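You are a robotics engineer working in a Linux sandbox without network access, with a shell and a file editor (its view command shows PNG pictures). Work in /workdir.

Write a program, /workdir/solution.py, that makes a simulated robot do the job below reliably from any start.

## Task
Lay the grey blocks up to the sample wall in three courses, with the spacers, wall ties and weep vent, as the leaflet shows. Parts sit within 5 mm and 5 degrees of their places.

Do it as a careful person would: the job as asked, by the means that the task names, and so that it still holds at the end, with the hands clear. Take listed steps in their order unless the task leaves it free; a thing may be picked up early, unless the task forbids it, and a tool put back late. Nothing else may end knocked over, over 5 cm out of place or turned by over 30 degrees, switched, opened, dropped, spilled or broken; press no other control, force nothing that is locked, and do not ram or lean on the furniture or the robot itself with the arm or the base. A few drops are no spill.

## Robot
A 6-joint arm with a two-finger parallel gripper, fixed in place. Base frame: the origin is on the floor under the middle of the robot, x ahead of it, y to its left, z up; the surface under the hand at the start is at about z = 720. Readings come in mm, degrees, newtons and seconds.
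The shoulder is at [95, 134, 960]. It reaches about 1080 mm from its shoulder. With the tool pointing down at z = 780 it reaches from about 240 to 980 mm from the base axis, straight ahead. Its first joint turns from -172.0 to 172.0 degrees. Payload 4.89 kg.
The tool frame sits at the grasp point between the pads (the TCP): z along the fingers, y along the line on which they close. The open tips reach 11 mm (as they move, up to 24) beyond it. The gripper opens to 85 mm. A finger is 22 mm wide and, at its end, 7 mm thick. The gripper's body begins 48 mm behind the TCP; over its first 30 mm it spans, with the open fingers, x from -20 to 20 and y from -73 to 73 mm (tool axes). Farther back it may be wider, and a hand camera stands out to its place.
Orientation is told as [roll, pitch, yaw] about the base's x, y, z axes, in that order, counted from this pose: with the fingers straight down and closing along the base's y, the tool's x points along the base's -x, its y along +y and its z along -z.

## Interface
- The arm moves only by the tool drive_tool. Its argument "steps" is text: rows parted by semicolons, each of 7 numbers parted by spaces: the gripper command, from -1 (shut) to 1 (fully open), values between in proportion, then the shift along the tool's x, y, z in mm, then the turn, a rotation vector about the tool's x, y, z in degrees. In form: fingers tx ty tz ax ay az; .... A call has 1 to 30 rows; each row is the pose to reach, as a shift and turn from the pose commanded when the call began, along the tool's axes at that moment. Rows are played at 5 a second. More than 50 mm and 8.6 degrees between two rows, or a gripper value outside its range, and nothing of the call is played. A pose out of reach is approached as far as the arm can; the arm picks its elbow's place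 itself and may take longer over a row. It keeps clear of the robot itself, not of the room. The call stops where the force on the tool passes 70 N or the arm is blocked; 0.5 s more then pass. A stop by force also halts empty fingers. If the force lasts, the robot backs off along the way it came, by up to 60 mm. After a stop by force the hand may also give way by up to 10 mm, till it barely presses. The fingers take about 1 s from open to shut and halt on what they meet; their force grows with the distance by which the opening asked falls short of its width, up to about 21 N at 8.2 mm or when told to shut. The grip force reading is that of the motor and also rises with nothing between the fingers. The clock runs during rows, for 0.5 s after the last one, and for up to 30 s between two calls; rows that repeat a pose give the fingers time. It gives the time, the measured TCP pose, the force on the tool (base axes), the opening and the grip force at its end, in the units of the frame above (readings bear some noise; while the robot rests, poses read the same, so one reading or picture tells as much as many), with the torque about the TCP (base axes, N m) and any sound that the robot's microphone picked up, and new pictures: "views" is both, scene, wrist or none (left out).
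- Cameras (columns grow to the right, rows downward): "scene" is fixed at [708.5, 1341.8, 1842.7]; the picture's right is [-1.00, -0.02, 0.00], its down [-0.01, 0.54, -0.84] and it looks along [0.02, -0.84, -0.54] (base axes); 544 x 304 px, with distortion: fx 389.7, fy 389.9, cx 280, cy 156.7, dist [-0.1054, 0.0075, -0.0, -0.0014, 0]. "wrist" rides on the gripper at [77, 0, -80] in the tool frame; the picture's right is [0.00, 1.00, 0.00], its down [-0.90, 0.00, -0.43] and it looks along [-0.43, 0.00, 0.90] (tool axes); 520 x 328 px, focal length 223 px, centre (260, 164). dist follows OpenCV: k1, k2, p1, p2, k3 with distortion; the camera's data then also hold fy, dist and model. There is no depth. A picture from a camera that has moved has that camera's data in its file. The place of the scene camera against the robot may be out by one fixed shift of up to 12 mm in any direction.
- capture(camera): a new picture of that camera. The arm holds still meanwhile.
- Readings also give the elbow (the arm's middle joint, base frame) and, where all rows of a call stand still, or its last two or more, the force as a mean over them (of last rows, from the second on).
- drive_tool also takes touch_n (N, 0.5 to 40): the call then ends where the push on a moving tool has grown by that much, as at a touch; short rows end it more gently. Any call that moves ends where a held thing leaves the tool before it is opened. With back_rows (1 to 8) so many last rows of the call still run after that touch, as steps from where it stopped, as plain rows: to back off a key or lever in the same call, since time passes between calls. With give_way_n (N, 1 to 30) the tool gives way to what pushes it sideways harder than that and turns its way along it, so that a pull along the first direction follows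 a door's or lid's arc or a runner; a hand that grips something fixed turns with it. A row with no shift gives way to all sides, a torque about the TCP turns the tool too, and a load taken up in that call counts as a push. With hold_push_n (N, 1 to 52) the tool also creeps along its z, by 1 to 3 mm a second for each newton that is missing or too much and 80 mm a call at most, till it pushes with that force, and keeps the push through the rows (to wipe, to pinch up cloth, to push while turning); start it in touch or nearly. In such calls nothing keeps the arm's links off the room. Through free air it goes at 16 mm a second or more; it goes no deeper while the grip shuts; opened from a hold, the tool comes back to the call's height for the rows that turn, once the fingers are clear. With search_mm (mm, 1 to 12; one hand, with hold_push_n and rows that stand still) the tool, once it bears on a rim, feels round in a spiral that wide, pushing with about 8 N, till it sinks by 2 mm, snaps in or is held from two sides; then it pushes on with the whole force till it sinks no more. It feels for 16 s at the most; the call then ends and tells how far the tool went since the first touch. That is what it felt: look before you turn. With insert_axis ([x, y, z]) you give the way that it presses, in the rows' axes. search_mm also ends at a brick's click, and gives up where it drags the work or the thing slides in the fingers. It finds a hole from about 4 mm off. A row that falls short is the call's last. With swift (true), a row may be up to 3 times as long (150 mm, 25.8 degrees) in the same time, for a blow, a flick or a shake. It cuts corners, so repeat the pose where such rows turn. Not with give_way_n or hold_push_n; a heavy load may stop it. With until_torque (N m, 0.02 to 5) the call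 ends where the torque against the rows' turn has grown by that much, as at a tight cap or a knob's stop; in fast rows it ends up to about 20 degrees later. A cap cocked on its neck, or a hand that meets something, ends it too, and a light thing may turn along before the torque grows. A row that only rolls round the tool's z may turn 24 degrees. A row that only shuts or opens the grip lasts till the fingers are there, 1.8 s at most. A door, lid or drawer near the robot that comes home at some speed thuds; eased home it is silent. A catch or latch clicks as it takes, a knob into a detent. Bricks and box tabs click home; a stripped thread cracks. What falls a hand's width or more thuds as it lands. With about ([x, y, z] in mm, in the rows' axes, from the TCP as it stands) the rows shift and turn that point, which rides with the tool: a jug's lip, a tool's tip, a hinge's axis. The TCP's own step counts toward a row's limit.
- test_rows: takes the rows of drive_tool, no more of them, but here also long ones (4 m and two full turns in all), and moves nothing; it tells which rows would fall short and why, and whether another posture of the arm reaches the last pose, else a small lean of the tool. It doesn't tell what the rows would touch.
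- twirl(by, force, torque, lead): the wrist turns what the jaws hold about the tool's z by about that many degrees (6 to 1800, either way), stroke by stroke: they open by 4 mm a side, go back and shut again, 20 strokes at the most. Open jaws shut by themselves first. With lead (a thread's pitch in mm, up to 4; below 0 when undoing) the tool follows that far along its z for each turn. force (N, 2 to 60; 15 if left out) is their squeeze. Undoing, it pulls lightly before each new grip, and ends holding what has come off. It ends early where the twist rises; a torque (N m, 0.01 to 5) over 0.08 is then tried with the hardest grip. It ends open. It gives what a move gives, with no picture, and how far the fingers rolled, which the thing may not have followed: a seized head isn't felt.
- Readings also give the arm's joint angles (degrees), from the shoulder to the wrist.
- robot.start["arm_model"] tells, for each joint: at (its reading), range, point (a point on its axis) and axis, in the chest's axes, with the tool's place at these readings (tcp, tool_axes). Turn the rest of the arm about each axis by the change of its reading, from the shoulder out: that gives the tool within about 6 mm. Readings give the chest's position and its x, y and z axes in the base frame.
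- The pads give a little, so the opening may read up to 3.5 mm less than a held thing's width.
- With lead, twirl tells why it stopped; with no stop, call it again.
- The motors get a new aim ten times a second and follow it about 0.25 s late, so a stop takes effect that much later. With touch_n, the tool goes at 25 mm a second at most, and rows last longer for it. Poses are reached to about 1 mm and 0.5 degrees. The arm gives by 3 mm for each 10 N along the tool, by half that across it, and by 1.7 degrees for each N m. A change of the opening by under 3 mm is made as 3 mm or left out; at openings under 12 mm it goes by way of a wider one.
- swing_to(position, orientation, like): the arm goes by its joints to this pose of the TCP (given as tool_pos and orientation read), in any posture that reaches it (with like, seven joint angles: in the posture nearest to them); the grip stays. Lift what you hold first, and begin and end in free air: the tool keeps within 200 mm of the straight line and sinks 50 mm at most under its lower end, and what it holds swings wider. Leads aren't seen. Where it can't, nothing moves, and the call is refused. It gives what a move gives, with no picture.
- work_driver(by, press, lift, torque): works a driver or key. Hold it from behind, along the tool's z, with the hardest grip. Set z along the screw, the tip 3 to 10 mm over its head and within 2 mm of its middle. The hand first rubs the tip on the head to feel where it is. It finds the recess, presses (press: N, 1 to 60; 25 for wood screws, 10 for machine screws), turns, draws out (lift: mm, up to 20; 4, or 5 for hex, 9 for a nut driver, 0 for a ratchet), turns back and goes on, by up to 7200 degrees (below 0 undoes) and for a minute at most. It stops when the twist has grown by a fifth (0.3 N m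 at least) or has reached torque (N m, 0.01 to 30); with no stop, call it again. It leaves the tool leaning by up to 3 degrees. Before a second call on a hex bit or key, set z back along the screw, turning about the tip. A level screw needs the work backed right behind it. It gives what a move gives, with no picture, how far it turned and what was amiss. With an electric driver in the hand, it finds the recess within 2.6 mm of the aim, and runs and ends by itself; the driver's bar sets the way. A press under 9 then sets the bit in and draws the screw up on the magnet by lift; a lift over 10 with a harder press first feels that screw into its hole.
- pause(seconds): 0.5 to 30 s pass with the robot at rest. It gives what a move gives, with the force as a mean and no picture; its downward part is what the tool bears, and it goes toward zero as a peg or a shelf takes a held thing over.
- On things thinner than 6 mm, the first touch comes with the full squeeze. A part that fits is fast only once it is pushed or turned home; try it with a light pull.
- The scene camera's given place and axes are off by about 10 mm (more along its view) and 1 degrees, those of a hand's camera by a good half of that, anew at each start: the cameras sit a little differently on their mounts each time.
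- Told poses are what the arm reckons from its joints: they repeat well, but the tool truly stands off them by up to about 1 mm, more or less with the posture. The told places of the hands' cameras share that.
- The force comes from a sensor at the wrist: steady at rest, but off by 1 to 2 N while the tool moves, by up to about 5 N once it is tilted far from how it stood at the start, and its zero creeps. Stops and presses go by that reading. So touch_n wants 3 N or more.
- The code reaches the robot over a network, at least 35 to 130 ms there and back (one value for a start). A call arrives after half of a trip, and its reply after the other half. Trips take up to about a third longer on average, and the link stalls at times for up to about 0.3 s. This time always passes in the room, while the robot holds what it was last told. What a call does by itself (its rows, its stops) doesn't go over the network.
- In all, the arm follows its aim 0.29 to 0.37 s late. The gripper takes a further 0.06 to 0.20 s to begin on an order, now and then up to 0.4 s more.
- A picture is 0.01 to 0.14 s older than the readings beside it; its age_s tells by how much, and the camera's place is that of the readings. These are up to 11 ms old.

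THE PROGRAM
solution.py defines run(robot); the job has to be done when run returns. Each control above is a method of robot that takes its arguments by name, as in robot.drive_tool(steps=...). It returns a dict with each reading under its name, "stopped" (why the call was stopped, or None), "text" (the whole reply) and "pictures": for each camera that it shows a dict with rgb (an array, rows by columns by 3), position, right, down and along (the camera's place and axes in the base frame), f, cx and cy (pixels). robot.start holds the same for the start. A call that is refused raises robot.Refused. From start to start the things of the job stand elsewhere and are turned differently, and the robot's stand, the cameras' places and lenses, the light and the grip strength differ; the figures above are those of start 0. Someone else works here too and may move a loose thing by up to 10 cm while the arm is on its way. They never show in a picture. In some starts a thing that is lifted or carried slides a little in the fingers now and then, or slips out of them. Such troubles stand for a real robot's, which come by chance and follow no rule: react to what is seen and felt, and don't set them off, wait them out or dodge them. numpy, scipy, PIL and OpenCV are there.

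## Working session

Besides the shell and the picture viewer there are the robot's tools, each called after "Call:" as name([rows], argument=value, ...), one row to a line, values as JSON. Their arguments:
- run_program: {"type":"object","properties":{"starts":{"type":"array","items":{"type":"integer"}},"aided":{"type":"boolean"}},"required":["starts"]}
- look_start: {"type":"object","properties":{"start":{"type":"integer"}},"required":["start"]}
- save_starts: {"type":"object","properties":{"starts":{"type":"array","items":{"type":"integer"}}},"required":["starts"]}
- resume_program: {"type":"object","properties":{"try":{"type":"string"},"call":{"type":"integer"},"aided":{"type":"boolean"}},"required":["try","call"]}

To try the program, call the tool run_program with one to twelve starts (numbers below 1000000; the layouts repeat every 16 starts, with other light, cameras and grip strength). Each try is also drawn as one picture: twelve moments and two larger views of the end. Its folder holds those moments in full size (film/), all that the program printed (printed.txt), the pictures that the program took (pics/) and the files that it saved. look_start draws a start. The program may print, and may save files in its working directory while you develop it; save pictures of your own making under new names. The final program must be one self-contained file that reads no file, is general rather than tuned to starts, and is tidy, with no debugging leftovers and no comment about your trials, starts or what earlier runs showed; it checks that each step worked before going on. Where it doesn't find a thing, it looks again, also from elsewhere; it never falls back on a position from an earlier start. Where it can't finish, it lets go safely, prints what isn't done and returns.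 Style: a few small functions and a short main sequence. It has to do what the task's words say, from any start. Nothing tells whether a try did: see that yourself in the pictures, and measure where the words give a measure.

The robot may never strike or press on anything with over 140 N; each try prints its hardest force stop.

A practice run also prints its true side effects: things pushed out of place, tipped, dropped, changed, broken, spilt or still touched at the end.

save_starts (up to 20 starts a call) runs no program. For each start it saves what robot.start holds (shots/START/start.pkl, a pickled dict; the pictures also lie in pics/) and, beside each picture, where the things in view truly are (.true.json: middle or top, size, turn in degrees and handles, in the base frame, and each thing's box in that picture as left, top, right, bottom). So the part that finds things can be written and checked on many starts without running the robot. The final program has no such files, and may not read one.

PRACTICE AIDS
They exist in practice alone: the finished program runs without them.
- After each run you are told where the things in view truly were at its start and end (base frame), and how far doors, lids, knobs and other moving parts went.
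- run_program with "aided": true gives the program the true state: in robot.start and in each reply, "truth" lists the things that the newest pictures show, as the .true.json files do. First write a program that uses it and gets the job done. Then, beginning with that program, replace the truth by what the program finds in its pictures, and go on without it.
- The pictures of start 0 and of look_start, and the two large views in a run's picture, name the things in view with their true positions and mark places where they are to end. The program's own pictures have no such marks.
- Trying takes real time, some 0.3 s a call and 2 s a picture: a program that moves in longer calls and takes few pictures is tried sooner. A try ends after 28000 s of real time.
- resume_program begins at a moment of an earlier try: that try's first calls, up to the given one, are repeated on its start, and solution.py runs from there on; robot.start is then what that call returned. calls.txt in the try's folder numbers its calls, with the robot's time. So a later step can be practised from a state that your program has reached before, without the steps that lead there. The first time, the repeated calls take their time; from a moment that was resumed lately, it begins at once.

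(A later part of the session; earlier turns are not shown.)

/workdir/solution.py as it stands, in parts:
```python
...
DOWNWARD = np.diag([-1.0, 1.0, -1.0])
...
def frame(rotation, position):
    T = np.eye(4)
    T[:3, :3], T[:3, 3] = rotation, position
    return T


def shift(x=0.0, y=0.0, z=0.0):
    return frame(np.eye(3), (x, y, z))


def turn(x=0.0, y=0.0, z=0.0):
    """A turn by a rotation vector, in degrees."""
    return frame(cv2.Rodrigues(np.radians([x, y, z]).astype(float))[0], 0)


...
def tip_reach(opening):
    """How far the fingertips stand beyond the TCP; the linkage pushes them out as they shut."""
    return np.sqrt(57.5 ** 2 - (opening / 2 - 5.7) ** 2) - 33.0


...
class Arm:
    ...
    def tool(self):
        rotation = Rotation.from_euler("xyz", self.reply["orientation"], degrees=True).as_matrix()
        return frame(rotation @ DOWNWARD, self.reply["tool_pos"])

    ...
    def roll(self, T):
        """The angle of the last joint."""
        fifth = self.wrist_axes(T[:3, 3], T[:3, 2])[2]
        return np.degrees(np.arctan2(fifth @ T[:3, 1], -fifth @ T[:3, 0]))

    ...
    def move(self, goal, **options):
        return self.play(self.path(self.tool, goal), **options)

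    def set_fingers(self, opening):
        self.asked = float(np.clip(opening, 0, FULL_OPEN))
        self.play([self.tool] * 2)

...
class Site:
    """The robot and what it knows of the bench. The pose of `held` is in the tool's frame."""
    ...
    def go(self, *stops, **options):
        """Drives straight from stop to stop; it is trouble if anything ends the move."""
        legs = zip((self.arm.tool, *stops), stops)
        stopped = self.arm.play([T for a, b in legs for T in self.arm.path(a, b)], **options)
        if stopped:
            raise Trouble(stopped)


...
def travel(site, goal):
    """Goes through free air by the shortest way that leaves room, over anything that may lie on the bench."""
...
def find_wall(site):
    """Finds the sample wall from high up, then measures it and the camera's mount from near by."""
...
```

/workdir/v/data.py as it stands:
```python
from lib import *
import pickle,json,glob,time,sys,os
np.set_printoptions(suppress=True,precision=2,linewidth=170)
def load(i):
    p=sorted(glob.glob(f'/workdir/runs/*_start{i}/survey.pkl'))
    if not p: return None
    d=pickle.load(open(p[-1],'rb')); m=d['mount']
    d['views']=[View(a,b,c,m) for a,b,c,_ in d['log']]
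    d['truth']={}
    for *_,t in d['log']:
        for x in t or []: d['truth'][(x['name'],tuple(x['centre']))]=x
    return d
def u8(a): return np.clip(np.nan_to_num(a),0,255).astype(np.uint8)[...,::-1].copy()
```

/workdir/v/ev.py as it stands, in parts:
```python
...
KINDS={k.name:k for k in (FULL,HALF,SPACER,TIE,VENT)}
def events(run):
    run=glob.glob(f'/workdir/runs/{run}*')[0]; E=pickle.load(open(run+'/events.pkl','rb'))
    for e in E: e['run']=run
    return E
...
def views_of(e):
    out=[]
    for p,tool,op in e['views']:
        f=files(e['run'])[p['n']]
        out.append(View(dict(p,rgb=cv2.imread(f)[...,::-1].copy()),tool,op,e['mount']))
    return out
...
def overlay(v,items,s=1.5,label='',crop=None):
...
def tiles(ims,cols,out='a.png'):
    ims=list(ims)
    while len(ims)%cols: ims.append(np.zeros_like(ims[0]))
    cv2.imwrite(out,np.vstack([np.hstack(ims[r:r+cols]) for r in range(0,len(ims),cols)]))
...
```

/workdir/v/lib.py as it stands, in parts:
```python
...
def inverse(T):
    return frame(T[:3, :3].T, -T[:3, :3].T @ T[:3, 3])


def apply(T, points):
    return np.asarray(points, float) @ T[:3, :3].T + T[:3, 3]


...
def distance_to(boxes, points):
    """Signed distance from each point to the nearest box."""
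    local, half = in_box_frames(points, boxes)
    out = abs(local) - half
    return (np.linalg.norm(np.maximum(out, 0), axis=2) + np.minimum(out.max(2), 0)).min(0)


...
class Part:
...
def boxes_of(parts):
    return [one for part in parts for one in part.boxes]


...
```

Call:
run_program(starts=[17,19,20,22], aided=true)

```text
start 17: the program ran to its end; ended at 1158 s after 620 calls; force stops 0; side effects: sw block10 is still touched; picture: runs/011_start17/film.png
truly, at the start (base frame, mm): slim block middle [878.0, 170.0, 748.0], turned -130.0 degrees; slim block middle [231.0, -425.0, 748.0], turned 39.0 degrees; joint spacer middle [722.0, 84.0, 739.0], turned -125.0 degrees; joint spacer middle [879.0, -92.0, 739.0], turned -61.0 degrees; joint spacer middle [700.0, -70.0, 739.0], turned 49.0 degrees; joint spacer middle [604.0, -98.0, 739.0], turned -132.0 degrees; slim half block middle [433.0, -382.0, 748.0], turned -133.0 degrees; slim block middle [923.0, 80.0, 748.0], turned -138.0 degrees; slim half block middle [320.0, -489.0, 748.0], turned -78.0 degrees; joint spacer middle [664.0, 6.0, 739.0], turned 41.0 degrees; joint spacer middle [600.0, -211.0, 739.0], turned -172.0 degrees; joint spacer middle [483.0, -285.0, 739.0], turned -106.0 degrees; joint spacer middle [377.0, -323.0, 739.0], turned 4.0 degrees; slim block middle [999.0, 38.0, 748.0], turned -135.0 degrees; slim block middle [1009.0, -106.0, 748.0], turned 59.0 degrees; wall tie middle [448.0, -603.0, 740.0], turned 109.0 degrees
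truly, at the end (base frame, mm): slim block middle [878.0, 170.0, 748.0], turned -130.0 degrees; slim block middle [231.0, -425.0, 748.0], turned 39.0 degrees; joint spacer middle [615.0, -269.0, 790.0], turned 49.0 degrees; joint spacer middle [758.0, -125.0, 857.0], turned -132.0 degrees; slim half block middle [543.0, -342.0, 823.0], turned -136.0 degrees; slim block middle [651.0, -233.0, 823.0], turned -135.0 degrees; slim half block middle [757.0, -126.0, 823.0], turned 45.0 degrees; joint spacer middle [509.0, -218.0, 739.0], turned 143.0 degrees; joint spacer middle [483.0, -285.0, 739.0], turned -106.0 degrees; joint spacer middle [377.0, -323.0, 739.0], turned 4.0 degrees; slim block middle [580.0, -305.0, 756.0], turned -135.0 degrees; slim block middle [724.0, -161.0, 756.0], turned 45.0 degrees; wall tie middle [500.0, -477.0, 725.0], turned 154.0 degrees; wall tie middle [608.0, -335.0, 773.0], turned -135.0 degrees; weep vent middle [655.0, -238.0, 760.0], turned -134.0 degrees
commanded pose now lies on the row's line, as far along as the tool got
[512 t944] survey block(-446,-124), block(432,-160), spacer(155,-82), spacer(257,-130), spacer(89,-110), tie(324,83,t15)
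[512 t944] plan spacer cost 0.1 open 76.0 tilt 0
[514 t959] confirm spacer q0.40 at 154.7 -81.4 0.0 | 0.0 0.0 135.1 d 0.1 -0.1 0.0 0.0 0.0 0.0 ERR [-1.   0.4 -0.2] yaw 16.0 tilt 0
looking again: stopped in row 3: the force on the tool changed by as much as was asked; the commanded pose now lies on the row's line, as far along as the tool got
[538 t994] survey block(-446,-124), block(432,-161), spacer(257,-130), spacer(155,-82), spacer(90,-110), tie(324,82,t16)
[538 t994] plan spacer cost 0.1 open 76.0 tilt 0
[540 t1007] confirm spacer q0.40 at 154.8 -81.2 0.0 | 0.0 0.0 135.1 d 0.2 -0.5 0.0 0.0 0.0 0.0 ERR [-0.9  0.5 -0.2] yaw 16.0 tilt 0
looking again: stopped in row 3: the force on the tool changed by as much as was asked; the commanded pose now lies on the row's line, as far along as the tool got
[564 t1042] survey block(-446,-124), block(432,-161), spacer(256,-130), spacer(155,-82), spacer(89,-110), tie(323,82,t16)
[564 t1042] plan spacer cost 0.1 open 76.0 tilt 0
[566 t1057] confirm spacer q0.39 at 154.8 -81.6 0.0 | 0.0 0.0 135.1 d -0.2 -0.1 0.0 0.0 0.0 0.0 ERR [-0.9  0.1 -0.2] yaw 16.0 tilt 0
looking again: stopped in row 3: the force on the tool changed by as much as was asked; the commanded pose now lies on the row's line, as far along as the tool got
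[590 t1092] survey block(-446,-124), block(432,-160), spacer(155,-82), spacer(257,-130), spacer(89,-110), tie(323,83,t16)
[590 t1092] plan spacer cost 0.1 open 76.0 tilt 0
[592 t1106] confirm spacer q0.40 at 154.7 -81.4 0.0 | 0.0 0.0 135.1 d 0.2 -0.1 0.0 0.0 0.0 0.0 ERR [-1.   0.4 -0.2] yaw 16.0 tilt 0
looking again: stopped in row 3: the force on the tool changed by as much as was asked; the commanded pose now lies on the row's line, as far along as the tool got
[616 t1141] survey block(-446,-124), block(432,-161), spacer(257,-130), spacer(155,-82), spacer(90,-110), tie(324,82,t16)
[616 t1141] plan spacer cost 0.1 open 76.0 tilt 0
[618 t1154] confirm spacer q0.39 at 154.9 -81.5 0.0 | 0.0 0.0 135.1 d -0.1 -0.3 0.0 0.0 0.0 0.0 ERR [-0.8  0.2 -0.2] yaw 16.0 tilt 0
looking again: stopped in row 3: the force on the tool changed by as much as was asked; the commanded pose now lies on the row's line, as far along as the tool got
stopped: the spacer could not be laid; not laid: spacer, spacer, spacer, tie, block, block

start 19: the program ran to its end; ended at 1127 s after 614 calls; force stops 0; side effects: none; picture: runs/011_start19/film.png
truly, at the start (base frame, mm): slim block middle [850.0, 192.0, 748.0], turned -131.0 degrees; slim block middle [309.0, -331.0, 748.0], turned -135.0 degrees; joint spacer middle [679.0, 60.0, 739.0], turned -31.0 degrees; joint spacer middle [734.0, 0.0, 739.0], turned 130.0 degrees; joint spacer middle [647.0, -27.0, 739.0], turned -168.0 degrees; joint spacer middle [581.0, -113.0, 739.0], turned -120.0 degrees; slim half block middle [388.0, -374.0, 748.0], turned 59.0 degrees; slim block middle [932.0, 127.0, 748.0], turned -122.0 degrees; slim half block middle [308.0, -491.0, 748.0], turned 63.0 degrees; joint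 spacer middle [562.0, -224.0, 739.0], turned 151.0 degrees; joint spacer middle [648.0, -161.0, 739.0], turned -90.0 degrees; joint spacer middle [429.0, -223.0, 739.0], turned 96.0 degrees; joint spacer middle [498.0, -339.0, 739.0], turned 172.0 degrees; slim block middle [981.0, 18.0, 748.0], turned 38.0 degrees; slim block middle [1116.0, -151.0, 748.0], turned 162.0 degrees; wall tie middle [660.0, -631.0, 723.0], turned -46.0 degrees
truly, at the end (base frame, mm): slim block middle [759.0, -125.0, 890.0], turned -135.0 degrees; slim block middle [614.0, -270.0, 890.0], turned -135.0 degrees; slim half block middle [578.0, -306.0, 823.0], turned 44.0 degrees; slim block middle [686.0, -198.0, 823.0], turned -135.0 degrees; slim half block middle [794.0, -90.0, 823.0], turned 45.0 degrees; joint spacer middle [578.0, -305.0, 857.0], turned 97.0 degrees; slim block middle [757.0, -126.0, 756.0], turned 45.0 degrees; slim block middle [615.0, -269.0, 756.0], turned 45.0 degrees; wall tie middle [788.0, -155.0, 773.0], turned -135.0 degrees; wall tie middle [715.0, -227.0, 840.0], turned -135.0 degrees; wall tie middle [644.0, -300.0, 773.0], turned -135.0 degrees; weep vent middle [691.0, -202.0, 760.0], turned -135.0 degrees; leaflet middle [936.0, -441.0, 973.0], turned -138.0 degrees
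 -0.5 -0.2 0.1 0.2 ERR [ 63.2 269.8  -7.7] yaw 0.0 tilt 0
[562 t1038] plan tie cost 0.2 open 62.8 tilt 0
[564 t1046] confirm tie q0.70 at 424.4 152.2 35.5 | 0.2 -0.0 90.1 d 0.4 -0.3 0.0 0.0 0.0 0.1 ERR [ 63.5 270.2  -7.7] yaw 0.1 tilt 0
[567 t1051] confirm tie q0.61 at 424.9 151.7 35.5 | 0.2 -0.0 89.9 d -0.5 -0.5 0.0 -0.0 0.0 -0.3 ERR [ 63.7 269.7  -7.7] yaw -0.2 tilt 0
[568 t1053] shut 36.3
[571 t1060] held tie q0.36 at -0.8 94.4 187.5 | 1.3 0.6 89.7 d -0.1 0.5 1.3 1.3 0.4 -0.3 ERR [48.6 40.8 35.9] yaw -18.3 tilt 0
[574 t1066] down stopped in row 3: the force on the tool changed by as much a [ 0.4 -0.2 -3.4]
[576 t1067] held tie q0.50 at -0.0 94.5 135.4 | -0.7 0.4 90.5 d 0.1 0.1 -2.3 -0.6 0.4 0.2 ERR [ 0.4 40.1 17.5] yaw 0.4 tilt 0
[579 t1070] confirm tie q0.60 at -0.8 94.5 134.5 | 0.0 0.0 90.7 d -0.2 0.8 0.3 0.0 0.0 0.7 ERR [-0.3 40.3 16.3] yaw 0.7 tilt 0
[579 t1070] plan block cost 0.1 open 82.0 tilt 0
[581 t1074] confirm block q0.50 at -391.6 -159.7 0.0 | 0.0 0.0 4.1 d 0.2 0.5 0.0 0.0 0.0 -0.3 ERR [-0.2 -0.3  0.6] yaw 0.1 tilt 0
[584 t1078] confirm block q0.44 at -391.4 -159.8 0.0 | 0.0 0.0 4.3 d 0.2 -0.1 0.0 0.0 0.0 0.1 ERR [-0.  -0.4  0.6] yaw 0.2 tilt 0
[585 t1081] shut 56.1
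[588 t1087] held block q0.50 at -100.2 -0.8 176.0 | 0.3 -0.8 -0.6 d 1.0 -0.5 -0.1 -0.1 -0.7 -0.1 ERR [ 1.  -0.2 -0.4] yaw 0.4 tilt 1
[591 t1092] down stopped in row 3: the force on the tool changed by as much a [ 0.4  0.2 -0.6]
[593 t1093] held block q0.47 at -102.3 0.2 142.0 | -0.2 -0.2 -0.1 d -0.3 0.3 -0.0 -0.0 0.0 -0.0 ERR [ 0.7 -0.3  0.7] yaw -0.1 tilt 0
[596 t1096] confirm block q0.47 at -102.5 0.4 142.2 | 0.0 0.0 -0.3 d -0.9 0.4 0.9 0.0 0.0 -0.3 ERR [ 0.5 -0.3  0.9] yaw -0.4 tilt 0
[596 t1096] plan block cost 0.2 open 82.0 tilt 0
[599 t1105] confirm block q0.51 at 359.8 -172.4 0.0 | 0.0 0.0 0.4 d -0.1 0.3 0.0 0.0 0.0 0.0 ERR [-1.1 -0.9  0.6] yaw 0.4 tilt 0
[602 t1109] confirm block q0.45 at 359.9 -172.4 0.0 | 0.0 0.0 0.5 d 0.1 0.0 0.0 0.0 0.0 0.1 ERR [-1.1 -0.9  0.6] yaw 0.5 tilt 0
[603 t1111] shut 56.1
[606 t1117] held block q0.51 at 101.7 0.7 174.4 | 0.2 0.3 -0.2 d -0.1 -0.3 -0.3 0.1 0.3 -0.1 ERR [-0.1 -0.3  0.1] yaw -0.2 tilt 0
[609 t1122] down stopped in row 3: the force on the tool changed by as much a [ 0.  -0.2 -0.5]
[611 t1123] held block q0.47 at 101.7 0.3 142.1 | 0.1 0.1 0.4 d 0.1 -0.0 0.3 -0.1 0.1 0.0 ERR [-0.2 -0.6  0.7] yaw 0.3 tilt 0
[614 t1126] confirm block q0.49 at 101.8 0.4 142.0 | 0.0 0.0 0.3 d 0.2 0.4 0.7 0.0 0.0 0.3 ERR [-0.3 -0.4  0.6] yaw 0.2 tilt 0

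start 20: the program ran to its end; ended at 1296 s after 710 calls; force stops 0; side effects: none; picture: runs/011_start20/film.png
truly, at the start (base frame, mm): slim block middle [887.0, 159.0, 748.0], turned 42.0 degrees; slim block middle [281.0, -462.0, 748.0], turned -131.0 degrees; joint spacer middle [735.0, -49.0, 739.0], turned 63.0 degrees; joint spacer middle [958.0, -183.0, 739.0], turned 165.0 degrees; joint spacer middle [435.0, -339.0, 739.0], turned 55.0 degrees; joint spacer middle [660.0, -149.0, 739.0], turned 144.0 degrees; slim half block middle [416.0, -482.0, 748.0], turned -140.0 degrees; slim block middle [895.0, 27.0, 748.0], turned 44.0 degrees; slim half block middle [330.0, -561.0, 748.0], turned 171.0 degrees; joint spacer middle [530.0, -192.0, 739.0], turned -168.0 degrees; joint spacer middle [551.0, -320.0, 739.0], turned 130.0 degrees; joint spacer middle [482.0, -409.0, 739.0], turned -150.0 degrees; joint spacer middle [602.0, -512.0, 739.0], turned 22.0 degrees; slim block middle [958.0, -30.0, 748.0], turned -131.0 degrees; slim block middle [1106.0, -176.0, 748.0], turned -138.0 degrees; wall tie middle [505.0, -589.0, 740.0], turned -135.0 degrees
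truly, at the end (base frame, mm): slim block middle [614.0, -341.0, 756.0], turned 45.0 degrees; slim block middle [758.0, -197.0, 890.0], turned -135.0 degrees; joint spacer middle [578.0, -376.0, 857.0], turned 54.0 degrees; slim half block middle [579.0, -376.0, 823.0], turned -135.0 degrees; slim block middle [686.0, -269.0, 823.0], turned 45.0 degrees; slim half block middle [793.0, -160.0, 823.0], turned -135.0 degrees; joint spacer middle [649.0, -304.0, 857.0], turned -170.0 degrees; slim block middle [758.0, -197.0, 756.0], turned -135.0 degrees; slim block middle [1067.0, -137.0, 748.0], turned -138.0 degrees; wall tie middle [644.0, -370.0, 773.0], turned -135.0 degrees; wall tie middle [787.0, -225.0, 773.0], turned -135.0 degrees; wall tie middle [715.0, -298.0, 840.0], turned -135.0 degrees; leaflet middle [921.0, -503.0, 973.0], turned -135.0 degrees
rce on the tool changed by as much a [ 0.4  0.3 -0.5]
[421 t767] held block q0.47 at -101.9 0.6 142.0 | -0.2 -0.1 0.3 d 0.1 0.3 0.2 -0.1 -0.1 0.3 ERR [-0.2  0.2  1. ] yaw 0.3 tilt 0
[424 t771] confirm block q0.53 at -101.9 0.6 141.5 | 0.0 0.0 0.1 d -0.3 0.6 0.2 0.0 0.0 0.1 ERR [-0.1  0.1  0.5] yaw 0.1 tilt 0
looking again: no block is to be seen
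[444 t802] survey 
[450 t821] is_laid block q0.07 at 100.7 1.9 139.9 | 0.1 -0.0 0.0 d -0.9 1.9 -1.4 0.1 -0.0 0.0 ERR [49.7  2.8 31.9] yaw 35.0 tilt 0
looking again: no block is to be seen
[470 t850] survey 
[476 t869] is_laid block q0.06 at 100.2 2.1 139.9 | 0.2 -0.4 0.1 d -1.4 2.1 -1.4 0.2 -0.4 0.1 ERR [49.1  2.9 31.9] yaw 35.1 tilt 0
looking again: no block is to be seen
[496 t897] survey 
[502 t916] is_laid block q0.06 at 101.4 1.7 140.3 | -0.1 -0.2 0.1 d -0.2 1.7 -1.0 -0.1 -0.2 0.1 ERR [50.3  2.7 32.3] yaw 35.1 tilt 0
looking again: no block is to be seen
[522 t945] survey 
[528 t964] is_laid block q0.06 at 101.1 2.0 140.2 | -0.2 0.1 0.1 d -0.5 2.0 -1.1 -0.2 0.1 0.1 ERR [50.1  3.  32.2] yaw 35.1 tilt 0
looking again: no block is to be seen
[548 t992] survey 
[554 t1011] is_laid block q0.07 at 103.2 1.8 139.0 | -0.2 -0.1 0.1 d 1.6 1.8 -2.3 -0.2 -0.1 0.1 ERR [-48.9   2.1  31. ] yaw -8.9 tilt 0
looking again: no block is to be seen
[574 t1039] survey 
[580 t1058] is_laid block q0.08 at 101.0 1.7 140.3 | -0.1 -0.1 0.2 d -0.6 1.7 -1.0 -0.1 -0.1 0.2 ERR [50.   2.6 32.2] yaw 35.2 tilt 0
looking again: no block is to be seen
[600 t1086] survey 
[606 t1106] is_laid block q0.07 at 100.5 1.8 139.8 | 0.0 -0.4 0.2 d -1.1 1.8 -1.5 0.0 -0.4 0.2 ERR [49.4  2.7 31.7] yaw 35.3 tilt 0
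looking again: no block is to be seen
[626 t1135] survey 
[632 t1154] is_laid block q0.08 at 101.8 1.8 138.3 | -0.2 -0.6 0.1 d 0.2 1.8 -3.0 -0.2 -0.6 0.1 ERR [-50.6   2.1  30.2] yaw -8.9 tilt 0
looking again: no block is to be seen
[652 t1183] survey 
[658 t1202] is_laid block q0.06 at 101.8 1.9 142.1 | -0.1 0.3 0.0 d 0.2 1.9 0.8 -0.1 0.3 0.0 ERR [-50.1   2.2  34.1] yaw -9.0 tilt 0
looking again: no block is to be seen
[678 t1230] survey 
[684 t1249] is_laid block q0.08 at 103.7 1.7 141.7 | -0.0 0.4 -0.0 d 2.1 1.7 0.4 -0.0 0.4 -0.0 ERR [-48.2   1.9  33.7] yaw -9.0 tilt 0
looking again: no block is to be seen
[704 t1278] survey 
[710 t1296] is_laid block q0.06 at 101.4 2.2 141.3 | -0.0 -0.2 0.1 d -0.2 2.2 0.0 -0.0 -0.2 0.1 ERR [50.3  3.2 33.3] yaw 35.1 tilt 0
looking again: no block is to be seen
stopped: the block could not be laid; not laid: block

start 22: the program ran to its end; ended at 1452 s after 797 calls; force stops 0; side effects: none; picture: runs/011_start22/film.png
truly, at the start (base frame, mm): slim block middle [460.0, 541.0, 748.0], turned -89.0 degrees; slim block middle [433.0, -214.0, 748.0], turned -90.0 degrees; joint spacer middle [380.0, 184.0, 739.0], turned 113.0 degrees; joint spacer middle [488.0, 371.0, 739.0], turned 63.0 degrees; joint spacer middle [689.0, 447.0, 739.0], turned 124.0 degrees; joint spacer middle [486.0, 253.0, 739.0], turned -138.0 degrees; slim half block middle [456.0, -52.0, 748.0], turned -86.0 degrees; slim block middle [532.0, 588.0, 748.0], turned -90.0 degrees; slim half block middle [555.0, -258.0, 748.0], turned -32.0 degrees; joint spacer middle [496.0, 128.0, 739.0], turned -176.0 degrees; joint spacer middle [514.0, 42.0, 739.0], turned 88.0 degrees; joint spacer middle [412.0, 76.0, 739.0], turned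 -95.0 degrees; joint spacer middle [791.0, -53.0, 739.0], turned -21.0 degrees; slim block middle [643.0, 609.0, 748.0], turned 99.0 degrees; slim block middle [881.0, 541.0, 748.0], turned 177.0 degrees; wall tie middle [704.0, -194.0, 740.0], turned -174.0 degrees
truly, at the end (base frame, mm): slim block middle [460.0, 541.0, 748.0], turned -89.0 degrees; slim block middle [433.0, -214.0, 748.0], turned -90.0 degrees; joint spacer middle [380.0, 184.0, 739.0], turned 113.0 degrees; slim half block middle [575.0, 44.0, 823.0], turned -90.0 degrees; slim block middle [575.0, 196.0, 823.0], turned -90.0 degrees; joint spacer middle [496.0, 128.0, 739.0], turned -176.0 degrees; joint spacer middle [412.0, 76.0, 739.0], turned -95.0 degrees; slim block middle [575.0, 94.0, 756.0], turned 90.0 degrees; slim block middle [575.0, 297.0, 756.0], turned 90.0 degrees; wall tie middle [704.0, -194.0, 740.0], turned -174.0 degrees; weep vent middle [581.0, 195.0, 760.0], turned -91.0 degrees
ool changed by as much as was asked; the commanded pose now lies on the row's line, as far along as the tool got
[689 t1245] survey block(-346,-116), block(409,-141), spacer(67,-79), spacer(118,-162), spacer(11,-195), tie(442,135)
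[689 t1245] plan spacer cost 0.1 open 76.0 tilt 0
[691 t1258] confirm spacer q0.39 at 67.6 -78.6 0.0 | 0.0 0.0 90.2 d -0.1 -1.0 0.0 0.0 0.0 0.0 ERR [0.1 0.6 0.2] yaw -4.0 tilt 0
looking again: stopped in row 3: the force on the tool changed by as much as was asked; the commanded pose now lies on the row's line, as far along as the tool got
[715 t1292] survey block(-346,-116), block(409,-141), spacer(67,-79), spacer(119,-163), spacer(11,-195), tie(442,135)
[715 t1292] plan spacer cost 0.1 open 76.0 tilt 0
[717 t1306] confirm spacer q0.39 at 67.7 -78.7 0.0 | 0.0 0.0 90.2 d 0.2 -0.9 0.0 0.0 0.0 0.0 ERR [0.3 0.5 0.2] yaw -4.0 tilt 0
looking again: stopped in row 3: the force on the tool changed by as much as was asked; the commanded pose now lies on the row's line, as far along as the tool got
[741 t1341] survey block(-346,-116), block(409,-141), spacer(66,-79), spacer(118,-163), spacer(11,-195), tie(442,135)
[741 t1341] plan spacer cost 0.1 open 76.0 tilt 0
[743 t1354] confirm spacer q0.40 at 67.5 -78.4 0.0 | 0.0 0.0 90.2 d 0.4 -1.1 0.0 0.0 0.0 0.0 ERR [0.  0.9 0.2] yaw -4.0 tilt 0
looking again: stopped in row 3: the force on the tool changed by as much as was asked; the commanded pose now lies on the row's line, as far along as the tool got
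[767 t1389] survey block(-346,-116), block(409,-141), spacer(66,-79), spacer(118,-162), spacer(11,-194), tie(442,135)
[767 t1389] plan spacer cost 0.1 open 76.0 tilt 0
[769 t1401] confirm spacer q0.40 at 67.6 -78.6 0.0 | 0.0 0.0 90.2 d 0.0 -1.1 0.0 0.0 0.0 0.0 ERR [0.2 0.6 0.2] yaw -4.0 tilt 0
looking again: stopped in row 3: the force on the tool changed by as much as was asked; the commanded pose now lies on the row's line, as far along as the tool got
[793 t1435] survey block(-346,-116), block(409,-141), spacer(67,-79), spacer(119,-163), spacer(11,-194), tie(442,135)
[793 t1435] plan spacer cost 0.1 open 76.0 tilt 0
[795 t1448] confirm spacer q0.39 at 67.5 -78.6 0.0 | 0.0 0.0 90.2 d 0.2 -0.4 0.0 0.0 0.0 0.0 ERR [0.1 0.6 0.2] yaw -4.0 tilt 0
looking again: stopped in row 3: the force on the tool changed by as much as was asked; the commanded pose now lies on the row's line, as far along as the tool got
stopped: the spacer could not be laid; not laid: spacer, spacer, spacer, tie, block, block
```

```bash
cd /workdir && cat > v/lg.py <<'E'
import sys,glob,re
# condensed log: only unusual lines
for d in sorted(glob.glob(f'/workdir/runs/{sys.argv[1]}*')):
    L=open(d+'/printed.txt').read().splitlines(); print('==',d.split('/')[-1],L[-1][:12]); last=None; rep=0; lo={}
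    for l in L:
        m=re.match(r'\[(\d+) t\d+\] (confirm|held) (.*) q([\d.-]+) at (.*) \| (.*) d ((?:\S+ ){5}\S+)',l); show=None
        if m:
            k=m[3]; q=float(m[4]); lo[k]=min(lo.get(k,1),q); dd=list(map(float,m[7].split()))
            if max(map(abs,dd[:3]))>3 or max(map(abs,dd[3:]))>3 or q<{'spacer':.25,'tie':.34}.get(k,.41): show=f'{m[1]} {m[2]} {k} q{q} at {m[5]} | {m[6]} d {m[7]}'
        elif 'survey' in l: show=re.sub(r' t\d+\]',']',l).replace('half block','H').replace('block','B').replace('spacer','s')[:int(sys.argv[2]) if len(sys.argv)>2 else 20]
        elif ' plan ' in l: show=l if float(l.split('cost ')[1].split()[0])>10 else None
        elif ' down ' in l:
            z=float(l.split('[')[-1].strip(' ]').split()[-1]); show=l[:22]+l[l.rindex('['):] if z<-5.5 or 'stopped' in l and 'force on the tool changed' not in l else None
        elif 'shut' in l: pass
        else: show=l[:125]
        if show:
            key=re.sub(r'[\d.-]+','',show)[:40]
            if key in (last or ()) and rep>3: rep+=1; continue
            rep=rep+1 if key in (last or ()) else 0; last=((last or ())+(key,))[-3:]; print('  ',show)
    print('   min q',lo)
E
python3 v/lg.py 011
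```

```text
== 011_start17 stopped: the
   [38] survey B(-414,-
   107 held vent q0.51 at 0.0 2.5 15.7 | -0.2 1.9 90.4 d -3.4 0.3 2.9 0.1 1.6 0.1
   [208 t388] plan tie cost 11.6 open 45.8 tilt 1
   looking again: stopped in row 9: the held thing left the tool; the commanded pose is now the measured one
   [239] survey B(-446,
   looking again: stopped in row 3: the force on the tool changed by as much as was asked; the commanded pose now lies on the ro
   [356] survey B(-446,
   looking again: stopped in row 3: the force on the tool changed by as much as was asked; the commanded pose now lies on the ro
   [382] survey B(-446,
   looking again: stopped in row 3: the force on the tool changed by as much as was asked; the commanded pose now lies on the ro
   stopped: the spacer could not be laid; not laid: spacer, spacer, spacer, tie, block, block
   min q {'spacer': 0.29, 'block': 0.44, 'vent': 0.45, 'tie': 0.38, 'half block': 0.5}
== 011_start19 [614 t1126] 
   [38] survey B(-403,-
   40 confirm spacer q0.02 at 1.3 -54.2 0.0 | 0.0 0.0 135.0 d -0.3 0.4 0.0 0.0 0.0 0.0
   looking again: the spacer is not where it was
   [60] survey B(-403,-
   [77 t153] pull [-337.  270.    0.] tilt 30 by [  15. -119.    0.]
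   [103] survey B(-392,
   [103 t198] pull [-334.  260.    0.] tilt 30 by [ 13. -95.   0.]
   [129] survey B(-391,
   [129 t251] pull [-330.  249.    0.] tilt 30 by [ 13. -95.   0.]
   [155] survey B(-392,
   [155 t305] pull [-327.  240.    0.] tilt 30 by [ 11. -71.   0.]
   [233 t461] pull [-320.  209.    0.] tilt 30 by [  8. -47.   0.]
   [259] survey B(-392,
   [259 t513] plan block cost 10.5 open 82.0 tilt 30
   269 held block q0.51 at 101.3 0.9 62.4 | -0.1 -1.0 -0.1 d 0.1 -0.2 -6.8 -0.1 -1.1 -0.1
   293 held vent q0.61 at -1.4 10.1 82.4 | 0.3 -2.3 90.4 d 4.4 0.5 -3.2 0.1 -2.2 0.1
   298 held vent q0.33 at -1.1 0.4 14.4 | 0.2 1.2 89.5 d -6.6 1.0 4.1 0.2 1.5 -0.3
   298 held vent q0.38 at -0.1 20.9 13.6 | -0.1 -11.8 89.6 d 13.8 0.0 3.2 -0.0 -11.5 -0.2
   305 held vent q0.23 at -0.4 3.6 15.5 | -0.1 1.6 89.9 d -2.2 0.3 1.9 0.0 1.5 -0.1
   305 held vent q0.44 at -0.3 -11.1 15.3 | -0.2 13.5 89.7 d -16.9 0.2 1.6 -0.0 13.4 -0.2
   [310 t614] down stoppe[  2.5  -0.5 -53.6]
   319 held vent q0.3 at -1.5 -2.2 11.0 | 0.2 4.4 90.0 d -7.5 0.9 -0.7 0.2 4.5 -0.1
   319 held vent q0.35 at -0.0 37.3 13.7 | 0.2 -25.8 89.2 d 32.0 -0.7 1.9 -0.1 -25.7 -0.8
   348 held spacer q0.24 at -50.7 0.7 85.1 | 0.1 -0.4 135.4 d 0.4 -0.4 0.3 -0.1 -0.2 -0.0
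   458 confirm half block q0.4 at 474.4 -59.6 0.0 | 0.0 0.0 17.3 d 0.1 -0.1 0.0 0.0 0.0 -0.2
   510 confirm spacer q0.24 at 106.2 -68.4 0.0 | 0.0 0.0 135.0 d 0.1 -0.4 0.0 0.0 0.0 0.0
   min q {'spacer': 0.02, 'block': 0.42, 'vent': 0.23, 'tie': 0.34, 'half block': 0.4}
== 011_start20 stopped: the
   [38] survey B(-357,-
   [91 t168] down stopped[ 0.7  0.4 -6.5]
   [210 t378] pull [-362.  232.    0.] tilt 37 by [   7. -120.    0.]
   [236] survey B(-357,
   [242 t445] is_laid block q0.11 at -0.1 0.2 73.5 | -0.1 0.5 -0.0 d -0.1 0.2 -1.2 -0.1 0.5 -0.0 ERR [-50.8  -0.2  32.5] yaw 28.
   296 confirm spacer q0.02 at 244.3 -45.6 0.0 | 0.0 0.0 135.0 d -0.5 -0.1 0.0 0.0 0.0 0.0
   looking again: the spacer is not where it was
   [316] survey B(423,-
   [390 t709] plan tie cost 11.3 open 62.8 tilt 18
   looking again: no block is to be seen
   [444] survey 
   [450 t821] is_laid block q0.07 at 100.7 1.9 139.9 | 0.1 -0.0 0.0 d -0.9 1.9 -1.4 0.1 -0.0 0.0 ERR [49.7  2.8 31.9] yaw 35.0 t
   looking again: no block is to be seen
   [470] survey 
   [476 t869] is_laid block q0.06 at 100.2 2.1 139.9 | 0.2 -0.4 0.1 d -1.4 2.1 -1.4 0.2 -0.4 0.1 ERR [49.1  2.9 31.9] yaw 35.1 t
   looking again: no block is to be seen
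   stopped: the block could not be laid; not laid: block
   min q {'block': 0.44, 'vent': 0.45, 'spacer': 0.02, 'tie': 0.38, 'half block': 0.5}
== 011_start22 stopped: the
   [38] survey B(-414,6
   43 confirm block q0.37 at -346.1 305.2 0.0 | 0.0 0.0 87.0 d -0.2 -0.3 0.0 0.0 0.0 -0.1
   57 confirm block q0.06 at -415.1 65.8 0.0 | 0.0 0.0 8.3 d -1.3 -1.2 0.0 0.0 0.0 -0.7
   looking again: the block is not where it was
   [77] survey B(-393,-
   [112 t204] down stoppe[-0.6 -0.  -6. ]
   looking again: stopped in row 2: the force on the tool changed by as much as was asked; the commanded pose now lies on the ro
   [143] survey B(-393,
   looking again: stopped in row 2: the force on the tool changed by as much as was asked; the commanded pose now lies on the ro
   [169] survey B(-393,
   looking again: stopped in row 2: the force on the tool changed by as much as was asked; the commanded pose now lies on the ro
   321 confirm spacer q0.24 at 246.8 217.2 0.0 | 0.0 0.0 90.2 d 0.2 0.3 0.0 0.0 0.0 0.0
   405 held tie q0.32 at 101.5 94.6 120.4 | 0.6 2.5 90.0 d -1.0 0.0 0.4 0.4 2.5 -0.1
   [413 t764] pull [-393.  -44.    0.] tilt 30 by [40. 27.  0.]
   [439] survey B(-359,
   looking again: stopped in row 3: the force on the tool changed by as much as was asked; the commanded pose now lies on the ro
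   [533] survey B(-346,
   looking again: stopped in row 3: the force on the tool changed by as much as was asked; the commanded pose now lies on the ro
   [559] survey B(-346,
   looking again: stopped in row 3: the force on the tool changed by as much as was asked; the commanded pose now lies on the ro
   stopped: the spacer could not be laid; not laid: spacer, spacer, spacer, tie, block, block
   min q {'block': 0.06, 'vent': 0.48, 'spacer': 0.24, 'tie': 0.32, 'half block': 0.5}
```

```bash
cd /workdir/v && grep -n -B3 "looking again" ../runs/011_start22/printed.txt | cut -c1-150 | sed -n 5,22p; python3 - <<'E'
from ev import *
ims=[]
for run,n in (('011_start17',514),('011_start22',691),('011_start22',120),('011_start22',145)):
    E=events(run); e=[e for e in E if e['n']>=n and e['part']][0]; v=views_of(e)[0]; k=KINDS[e['part'][0]]
    L=inverse(e['wall'])@v.tool; print(run,e['n'],e['tag'],k.name,L[:3,3],'x',L[:3,0],'y',L[:3,1],v.shot[2])
    ims.append(overlay(v,[(k.edges,e['T'],(255,0,255))],1.3,f'{run} {e["n"]}'))
tiles(ims,2)
E
ls ../runs/011_start17/film
```

```text
--
30-[117 t208] confirm vent q0.55 at -0.4 6.2 8.0 | 0.0 0.0 89.8 d 0.2 0.4 -0.0 0.0 0.0 -0.2 ERR [101.4   6.9   3.6] yaw -0.3 tilt 0
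31-[117 t208] plan spacer cost 0.0 open 76.0 tilt 0
32-[119 t213] confirm spacer q0.36 at -251.3 113.9 0.0 | 0.0 0.0 90.2 d -0.2 -0.4 0.0 0.0 0.0 0.0 ERR [0.8 1.  0.2] yaw -34.0 tilt 0
33:looking again: stopped in row 2: the force on the tool changed by as much as was asked; the commanded pose now lies on the row's line, as far along
34-[143 t251] survey block(-393,-44), block(-346,-116), block(409,-141), half block(453,-19), half block(247,-118), spacer(247,217), spacer(-252,114),
35-[143 t251] plan spacer cost 0.0 open 76.0 tilt 0
36-[145 t266] confirm spacer q0.37 at -251.2 114.1 0.0 | 0.0 0.0 90.2 d -0.0 -0.5 0.0 0.0 0.0 0.0 ERR [0.9 1.2 0.2] yaw -34.0 tilt 0
37:looking again: stopped in row 2: the force on the tool changed by as much as was asked; the commanded pose now lies on the row's line, as far along
38-[169 t301] survey block(-393,-44), block(-346,-116), block(409,-141), half block(452,-19), half block(247,-119), spacer(-252,114), spacer(-176,-87)
39-[169 t301] plan spacer cost 0.0 open 76.0 tilt 0
40-[171 t317] confirm spacer q0.38 at -251.4 114.1 0.0 | 0.0 0.0 90.2 d -0.1 -0.5 0.0 0.0 0.0 0.0 ERR [0.7 1.2 0.2] yaw -34.0 tilt 0
41:looking again: stopped in row 2: the force on the tool changed by as much as was asked; the commanded pose now lies on the row's line, as far along
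42-[195 t353] survey block(-393,-44), block(-346,-116), block(409,-141), half block(452,-19), half block(247,-118), spacer(247,217), spacer(-252,114),
43-[195 t353] plan spacer cost 0.0 open 76.0 tilt 0
44-[197 t368] confirm spacer q0.38 at -251.2 114.0 0.0 | 0.0 0.0 90.2 d -0.1 -0.4 0.0 0.0 0.0 0.0 ERR [0.9 1.1 0.2] yaw -34.0 tilt 0
45:looking again: stopped in row 2: the force on the tool changed by as much as was asked; the commanded pose now lies on the row's line, as far along
46-[221 t405] survey block(-393,-44), block(-346,-116), block(409,-141), half block(247,-118), half block(453,-19), spacer(247,217), spacer(-252,114),
011_start17 514 confirm spacer [154.58 -81.62 102.77] x [-0.26 -0.97 -0.  ] y [-0.97  0.26 -0.  ] 76.0
011_start22 691 confirm spacer [ 66.33 -79.83 103.99] x [ 0.01 -1.    0.01] y [-1.   -0.01  0.  ] 76.3
011_start22 145 confirm spacer [-252.1   113.59  101.79] x [-0.98 -0.18  0.  ] y [-0.18  0.98  0.  ] 76.3
011_start22 145 confirm spacer [-252.1   113.59  101.79] x [-0.98 -0.18  0.  ] y [-0.18  0.98  0.  ] 76.3
00_0s.png
01_42s.png
02_92s.png
03_132s.png
04_190s.png
05_271s.png
06_338s.png
07_483s.png
08_667s.png
09_908s.png
10_1011s.png
11_1158s.png
```

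```bash
cd /workdir/v && python3 - <<'E'
import cv2,numpy as np
a=cv2.imread('../runs/011_start17/film.png'); print(a.shape)
b=cv2.imread('../runs/011_start17/film/11_1158s.png'); print(b.shape)
cv2.imwrite('b.png',a[-a.shape[0]//2:])
E
```

```text
(1000, 1280, 3)
(400, 640, 3)
```

View /workdir/runs/011_start17/film.png

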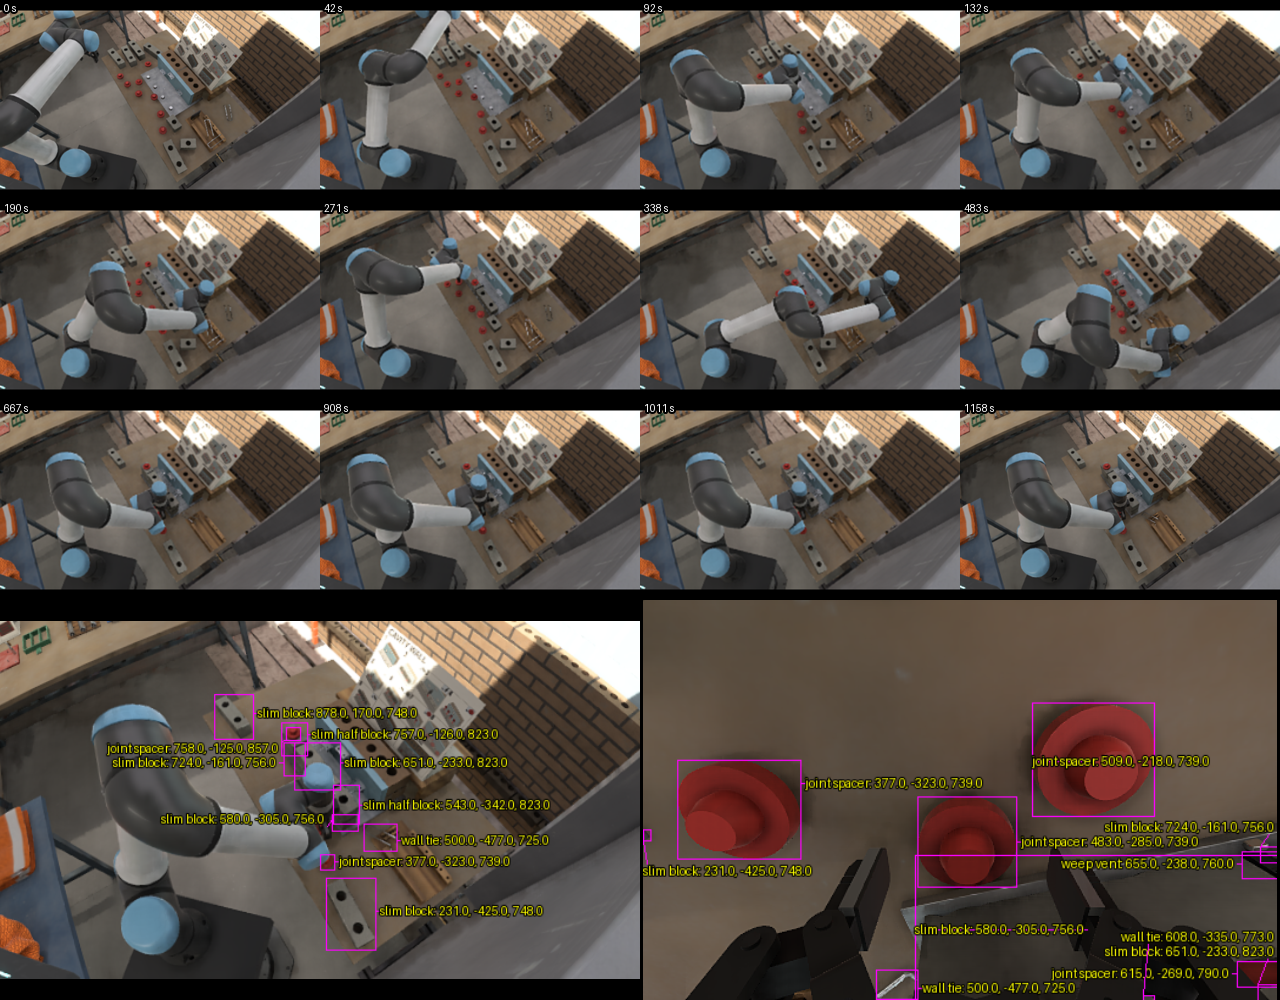

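```bash
cd /workdir/v && cat > s5.py <<'E'
from ev import *
for run in ('011_start17','011_start19','011_start20','011_start22'):
    E=events(run)
    for e in E:
        if e['tag']=='survey' and e['n']<300:
            B=boxes_of([Part(KINDS[n],T) for n,T in e['loose']])+e['rack']
            print(run,e['n'],[distance_to(B,apply(e['wall'],[[x,y,20]]))[0].round() for x,y in ((-260,150),(-260,170),(-290,150),(260,160),(290,160))])
E
python3 s5.py; cat ../src/dev_phys.py | head -30
```

```text
011_start17 38 [np.float64(5.0), np.float64(-15.0), np.float64(-2.0), np.float64(19.0), np.float64(16.0)]
011_start17 239 [np.float64(166.0), np.float64(185.0), np.float64(158.0), np.float64(19.0), np.float64(16.0)]
011_start19 38 [np.float64(46.0), np.float64(28.0), np.float64(32.0), np.float64(19.0), np.float64(16.0)]
011_start19 60 [np.float64(45.0), np.float64(27.0), np.float64(32.0), np.float64(19.0), np.float64(16.0)]
011_start19 103 [np.float64(34.0), np.float64(16.0), np.float64(21.0), np.float64(19.0), np.float64(16.0)]
011_start19 129 [np.float64(21.0), np.float64(8.0), np.float64(10.0), np.float64(19.0), np.float64(16.0)]
011_start19 155 [np.float64(11.0), np.float64(11.0), np.float64(-0.0), np.float64(19.0), np.float64(16.0)]
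011_start19 181 [np.float64(8.0), np.float64(14.0), np.float64(-11.0), np.float64(19.0), np.float64(16.0)]
011_start19 207 [np.float64(13.0), np.float64(19.0), np.float64(-15.0), np.float64(19.0), np.float64(16.0)]
011_start19 233 [np.float64(18.0), np.float64(22.0), np.float64(-11.0), np.float64(19.0), np.float64(16.0)]
011_start19 259 [np.float64(18.0), np.float64(22.0), np.float64(-11.0), np.float64(19.0), np.float64(16.0)]
011_start20 38 [np.float64(-4.0), np.float64(12.0), np.float64(16.0), np.float64(19.0), np.float64(16.0)]
011_start20 236 [np.float64(183.0), np.float64(203.0), np.float64(183.0), np.float64(19.0), np.float64(16.0)]
011_start22 38 [np.float64(13.0), np.float64(33.0), np.float64(28.0), np.float64(19.0), np.float64(16.0)]
011_start22 77 [np.float64(13.0), np.float64(33.0), np.float64(19.0), np.float64(19.0), np.float64(16.0)]
011_start22 143 [np.float64(13.0), np.float64(33.0), np.float64(28.0), np.float64(19.0), np.float64(16.0)]
011_start22 169 [np.float64(13.0), np.float64(33.0), np.float64(28.0), np.float64(19.0), np.float64(16.0)]
011_start22 195 [np.float64(13.0), np.float64(33.0), np.float64(28.0), np.float64(19.0), np.float64(16.0)]
011_start22 221 [np.float64(13.0), np.float64(33.0), np.float64(28.0), np.float64(19.0), np.float64(16.0)]
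011_start22 247 [np.float64(13.0), np.float64(33.0), np.float64(28.0), np.float64(19.0), np.float64(16.0)]
011_start22 273 [np.float64(13.0), np.float64(33.0), np.float64(28.0), np.float64(19.0), np.float64(16.0)]
011_start22 299 [np.float64(13.0), np.float64(33.0), np.float64(28.0), np.float64(19.0), np.float64(16.0)]


def run(robot):
    np.set_printoptions(suppress=True,precision=1,linewidth=170)
    arm=Arm(robot)
    wall=shift(650.1,-232.3,720)@turn(z=-135)
    D=frame(DOWNWARD,0)
    def go(T,**o):
        p=arm.path(arm.tool,T); s=arm.play(p+p[-1:],**o)
        if s: print('  stopped',s[:70])
        return s
    def where(name,near):
        r=robot.capture(camera='wrist')
        c=[t for t in r['truth'] if t['name']==name]
        t=min(c,key=lambda t:np.linalg.norm(np.array(t['centre'])-near))
        print('   truth',apply(inverse(wall),t['centre']),t['yaw']+135,t['tilt']); return t
    def show(s): r=arm.reply; print(s,apply(inverse(wall),arm.tool[:3,3]),'F',np.array(r['ft_force'])@wall[:3,:3],'T',r['torque'],'open',r['opening'],r['grip_force'],'t',r['time_s'])
    arm.set_fingers(0)
    for v,z in ((-100,130),(60,130),(60,300),(215,130)):
        T=wall@shift(480,v,z)@turn(y=-60)@D
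        print(arm.link_balls(T) is None)
        go(wall@shift(440,v,300)@turn(y=-60)@D); go(T); robot.capture(camera='wrist')
        go(wall@shift(700,v,z)@turn(y=-60)@D,touch_n=4); show(f'cabinet {v} {z}'); robot.capture(camera='wrist')
        print('   tip u', apply(inverse(wall)@arm.tool,[[-11,0,24.5],[11,0,24.5]]))
        go(T)
    go(wall@shift(300,0,300)@D); arm.set_fingers(85)
    go(wall@shift(-200,0,300)@turn(z=180)@D)
    c=np.array([1089,-139,748.])
    B=shift(*c[:2],720)@turn(z=45)
    for sg in (1,-1):
```

```bash
cd /workdir && cat > src/dev_probe.py <<'E'

def run(robot):
    np.set_printoptions(suppress=True,precision=1,linewidth=170)
    site=Site(robot); find_wall(site); arm=site.arm; w=site.wall; D=frame(DOWNWARD,0); X=-180
    travel(site,w@shift(X,0,260)@turn(z=90)@D)
    for opening in (76,0):
        arm.set_fingers(opening)
        for phi in (180,150,120,90):
            R=turn(z=90+180-phi+180)@D
            if abs(arm.roll(w@shift(X,20,100)@R))>165: R=turn(z=90+180+phi+180)@D
            d=-np.array([0,-1,0])@R[:3,:3]; out=[]
            site.go(w@shift(X,15,200)@R)
            for depth in (40,62,72,80,90,100,110,120):
                h=147-depth
                if h-tip_reach(opening)<12: continue
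                site.go(w@shift(X,20,h)@R)
                if phi!=90 or opening==0: site.go(w@shift(X,35,h)@R)
                s=arm.move(w@shift(X,105,h)@R,touch_n=3.5); p=apply(inverse(w),arm.tool[:3,3]); r=arm.reply
                F=np.array(r['ft_force'])@w[:3,:3]; M=np.array(r['torque'])@w[:3,:3]
                out.append(f'{depth}:{113-p[1]:.1f}(F{F[1]:.0f} z{-M[0]*1000/F[1] if abs(F[1])>1 else 0:.0f})')
                site.go(w@shift(X,20,h)@R)
            print(opening,phi,d.round(2),' '.join(out))
            site.go(w@shift(X,15,200)@R)
E
cat src/[a-h]_*.py src/dev_probe.py | grep -v '#dev$' > solution.py; python3 -m py_compile solution.py; grep survey runs/011_start19/printed.txt | head -1;  cd v; python3 - <<'E'
from ev import *
for run in ('011_start17','011_start19','011_start20','011_start22'):
    e=[e for e in events(run) if e['tag']=='survey'][0]; B=boxes_of([Part(KINDS[n],T) for n,T in e['loose']])
    print(run,[round(distance_to(B,apply(e['wall'],[[x,y,20]]))[0]) for x,y in ((-180,20),(-250,20),(-250,60),(-180,-60),(-230,-40))])
E
```

```text
[38 t59] survey block(-403,-56), block(-392,-160), block(-361,56), block(-337,271), block(360,-173), half block(335,-87), half block(475,-60), spacer(233,-33), spacer(-173,-106), spacer(198,-164), spacer(-178,-188), spacer(105,-69), spacer(1,-54), spacer(-93,-148), spacer(15,-135), tie(425,152), tie(495,151), tie(276,289,t14), vent(290,100)
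011_start17 [66, 17, -4, 13, 64]
011_start19 [87, 18, 13, 21, 64]
011_start20 [83, 14, 17, 37, 30]
011_start22 [84, 59, 31, 4, 48]
```

```bash
cd /workdir && sed -i 's/X=-180/X=-186/; s/shift(X,20,h)/shift(X,33,h)/g; /if phi!=90/d' src/dev_probe.py && cat src/[a-h]_*.py src/dev_probe.py | grep -v '#dev$' > solution.py; python3 -m py_compile solution.py
```

```text
(no output)
```

Call:
run_program(starts=[22], aided=true)

```text
start 22: the program crashed; ended at 80 s after 43 calls; force stops 1, the hardest at 80 N; side effects: none; picture: runs/012_start22/film.png
truly, at the start (base frame, mm): slim block middle [460.0, 541.0, 748.0], turned -89.0 degrees; slim block middle [433.0, -214.0, 748.0], turned -90.0 degrees; joint spacer middle [380.0, 184.0, 739.0], turned 113.0 degrees; joint spacer middle [488.0, 371.0, 739.0], turned 63.0 degrees; joint spacer middle [689.0, 447.0, 739.0], turned 124.0 degrees; joint spacer middle [486.0, 253.0, 739.0], turned -138.0 degrees; slim half block middle [456.0, -52.0, 748.0], turned -86.0 degrees; slim block middle [532.0, 588.0, 748.0], turned -90.0 degrees; slim half block middle [555.0, -258.0, 748.0], turned -32.0 degrees; joint spacer middle [496.0, 128.0, 739.0], turned -176.0 degrees; joint spacer middle [514.0, 42.0, 739.0], turned 88.0 degrees; joint spacer middle [412.0, 76.0, 739.0], turned -95.0 degrees; joint spacer middle [791.0, -53.0, 739.0], turned -21.0 degrees; slim block middle [643.0, 609.0, 748.0], turned 99.0 degrees; slim block middle [881.0, 541.0, 748.0], turned 177.0 degrees; wall tie middle [704.0, -194.0, 740.0], turned -174.0 degrees
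truly, at the end (base frame, mm): slim block middle [460.0, 541.0, 748.0], turned -89.0 degrees; slim block middle [433.0, -214.0, 748.0], turned -90.0 degrees; joint spacer middle [380.0, 184.0, 739.0], turned 113.0 degrees; joint spacer middle [488.0, 371.0, 739.0], turned 63.0 degrees; joint spacer middle [689.0, 447.0, 739.0], turned 124.0 degrees; joint spacer middle [486.0, 253.0, 739.0], turned -138.0 degrees; slim half block middle [456.0, -52.0, 748.0], turned -86.0 degrees; slim block middle [532.0, 588.0, 748.0], turned -90.0 degrees; slim half block middle [555.0, -258.0, 748.0], turned -32.0 degrees; joint spacer middle [496.0, 128.0, 739.0], turned -176.0 degrees; joint spacer middle [514.0, 42.0, 739.0], turned 88.0 degrees; joint spacer middle [412.0, 76.0, 739.0], turned -95.0 degrees; joint spacer middle [791.0, -53.0, 739.0], turned -21.0 degrees; slim block middle [643.0, 609.0, 748.0], turned 99.0 degrees; slim block middle [881.0, 541.0, 748.0], turned 177.0 degrees; wall tie middle [704.0, -194.0, 740.0], turned -174.0 degrees
Traceback (most recent call last):
  File "solution.py", line 1294, in run
    site.go(w@shift(X,33,h)@R)
    ~~~~~~~^^^^^^^^^^^^^^^^^^^
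  File "solution.py", line 804, in go
    raise Trouble(stopped)
<run_path>.Trouble: stopped in row 3: the force on the tool passed its limit at 80 N (the readings are from after the stop); the commanded pose is now the measured one
```

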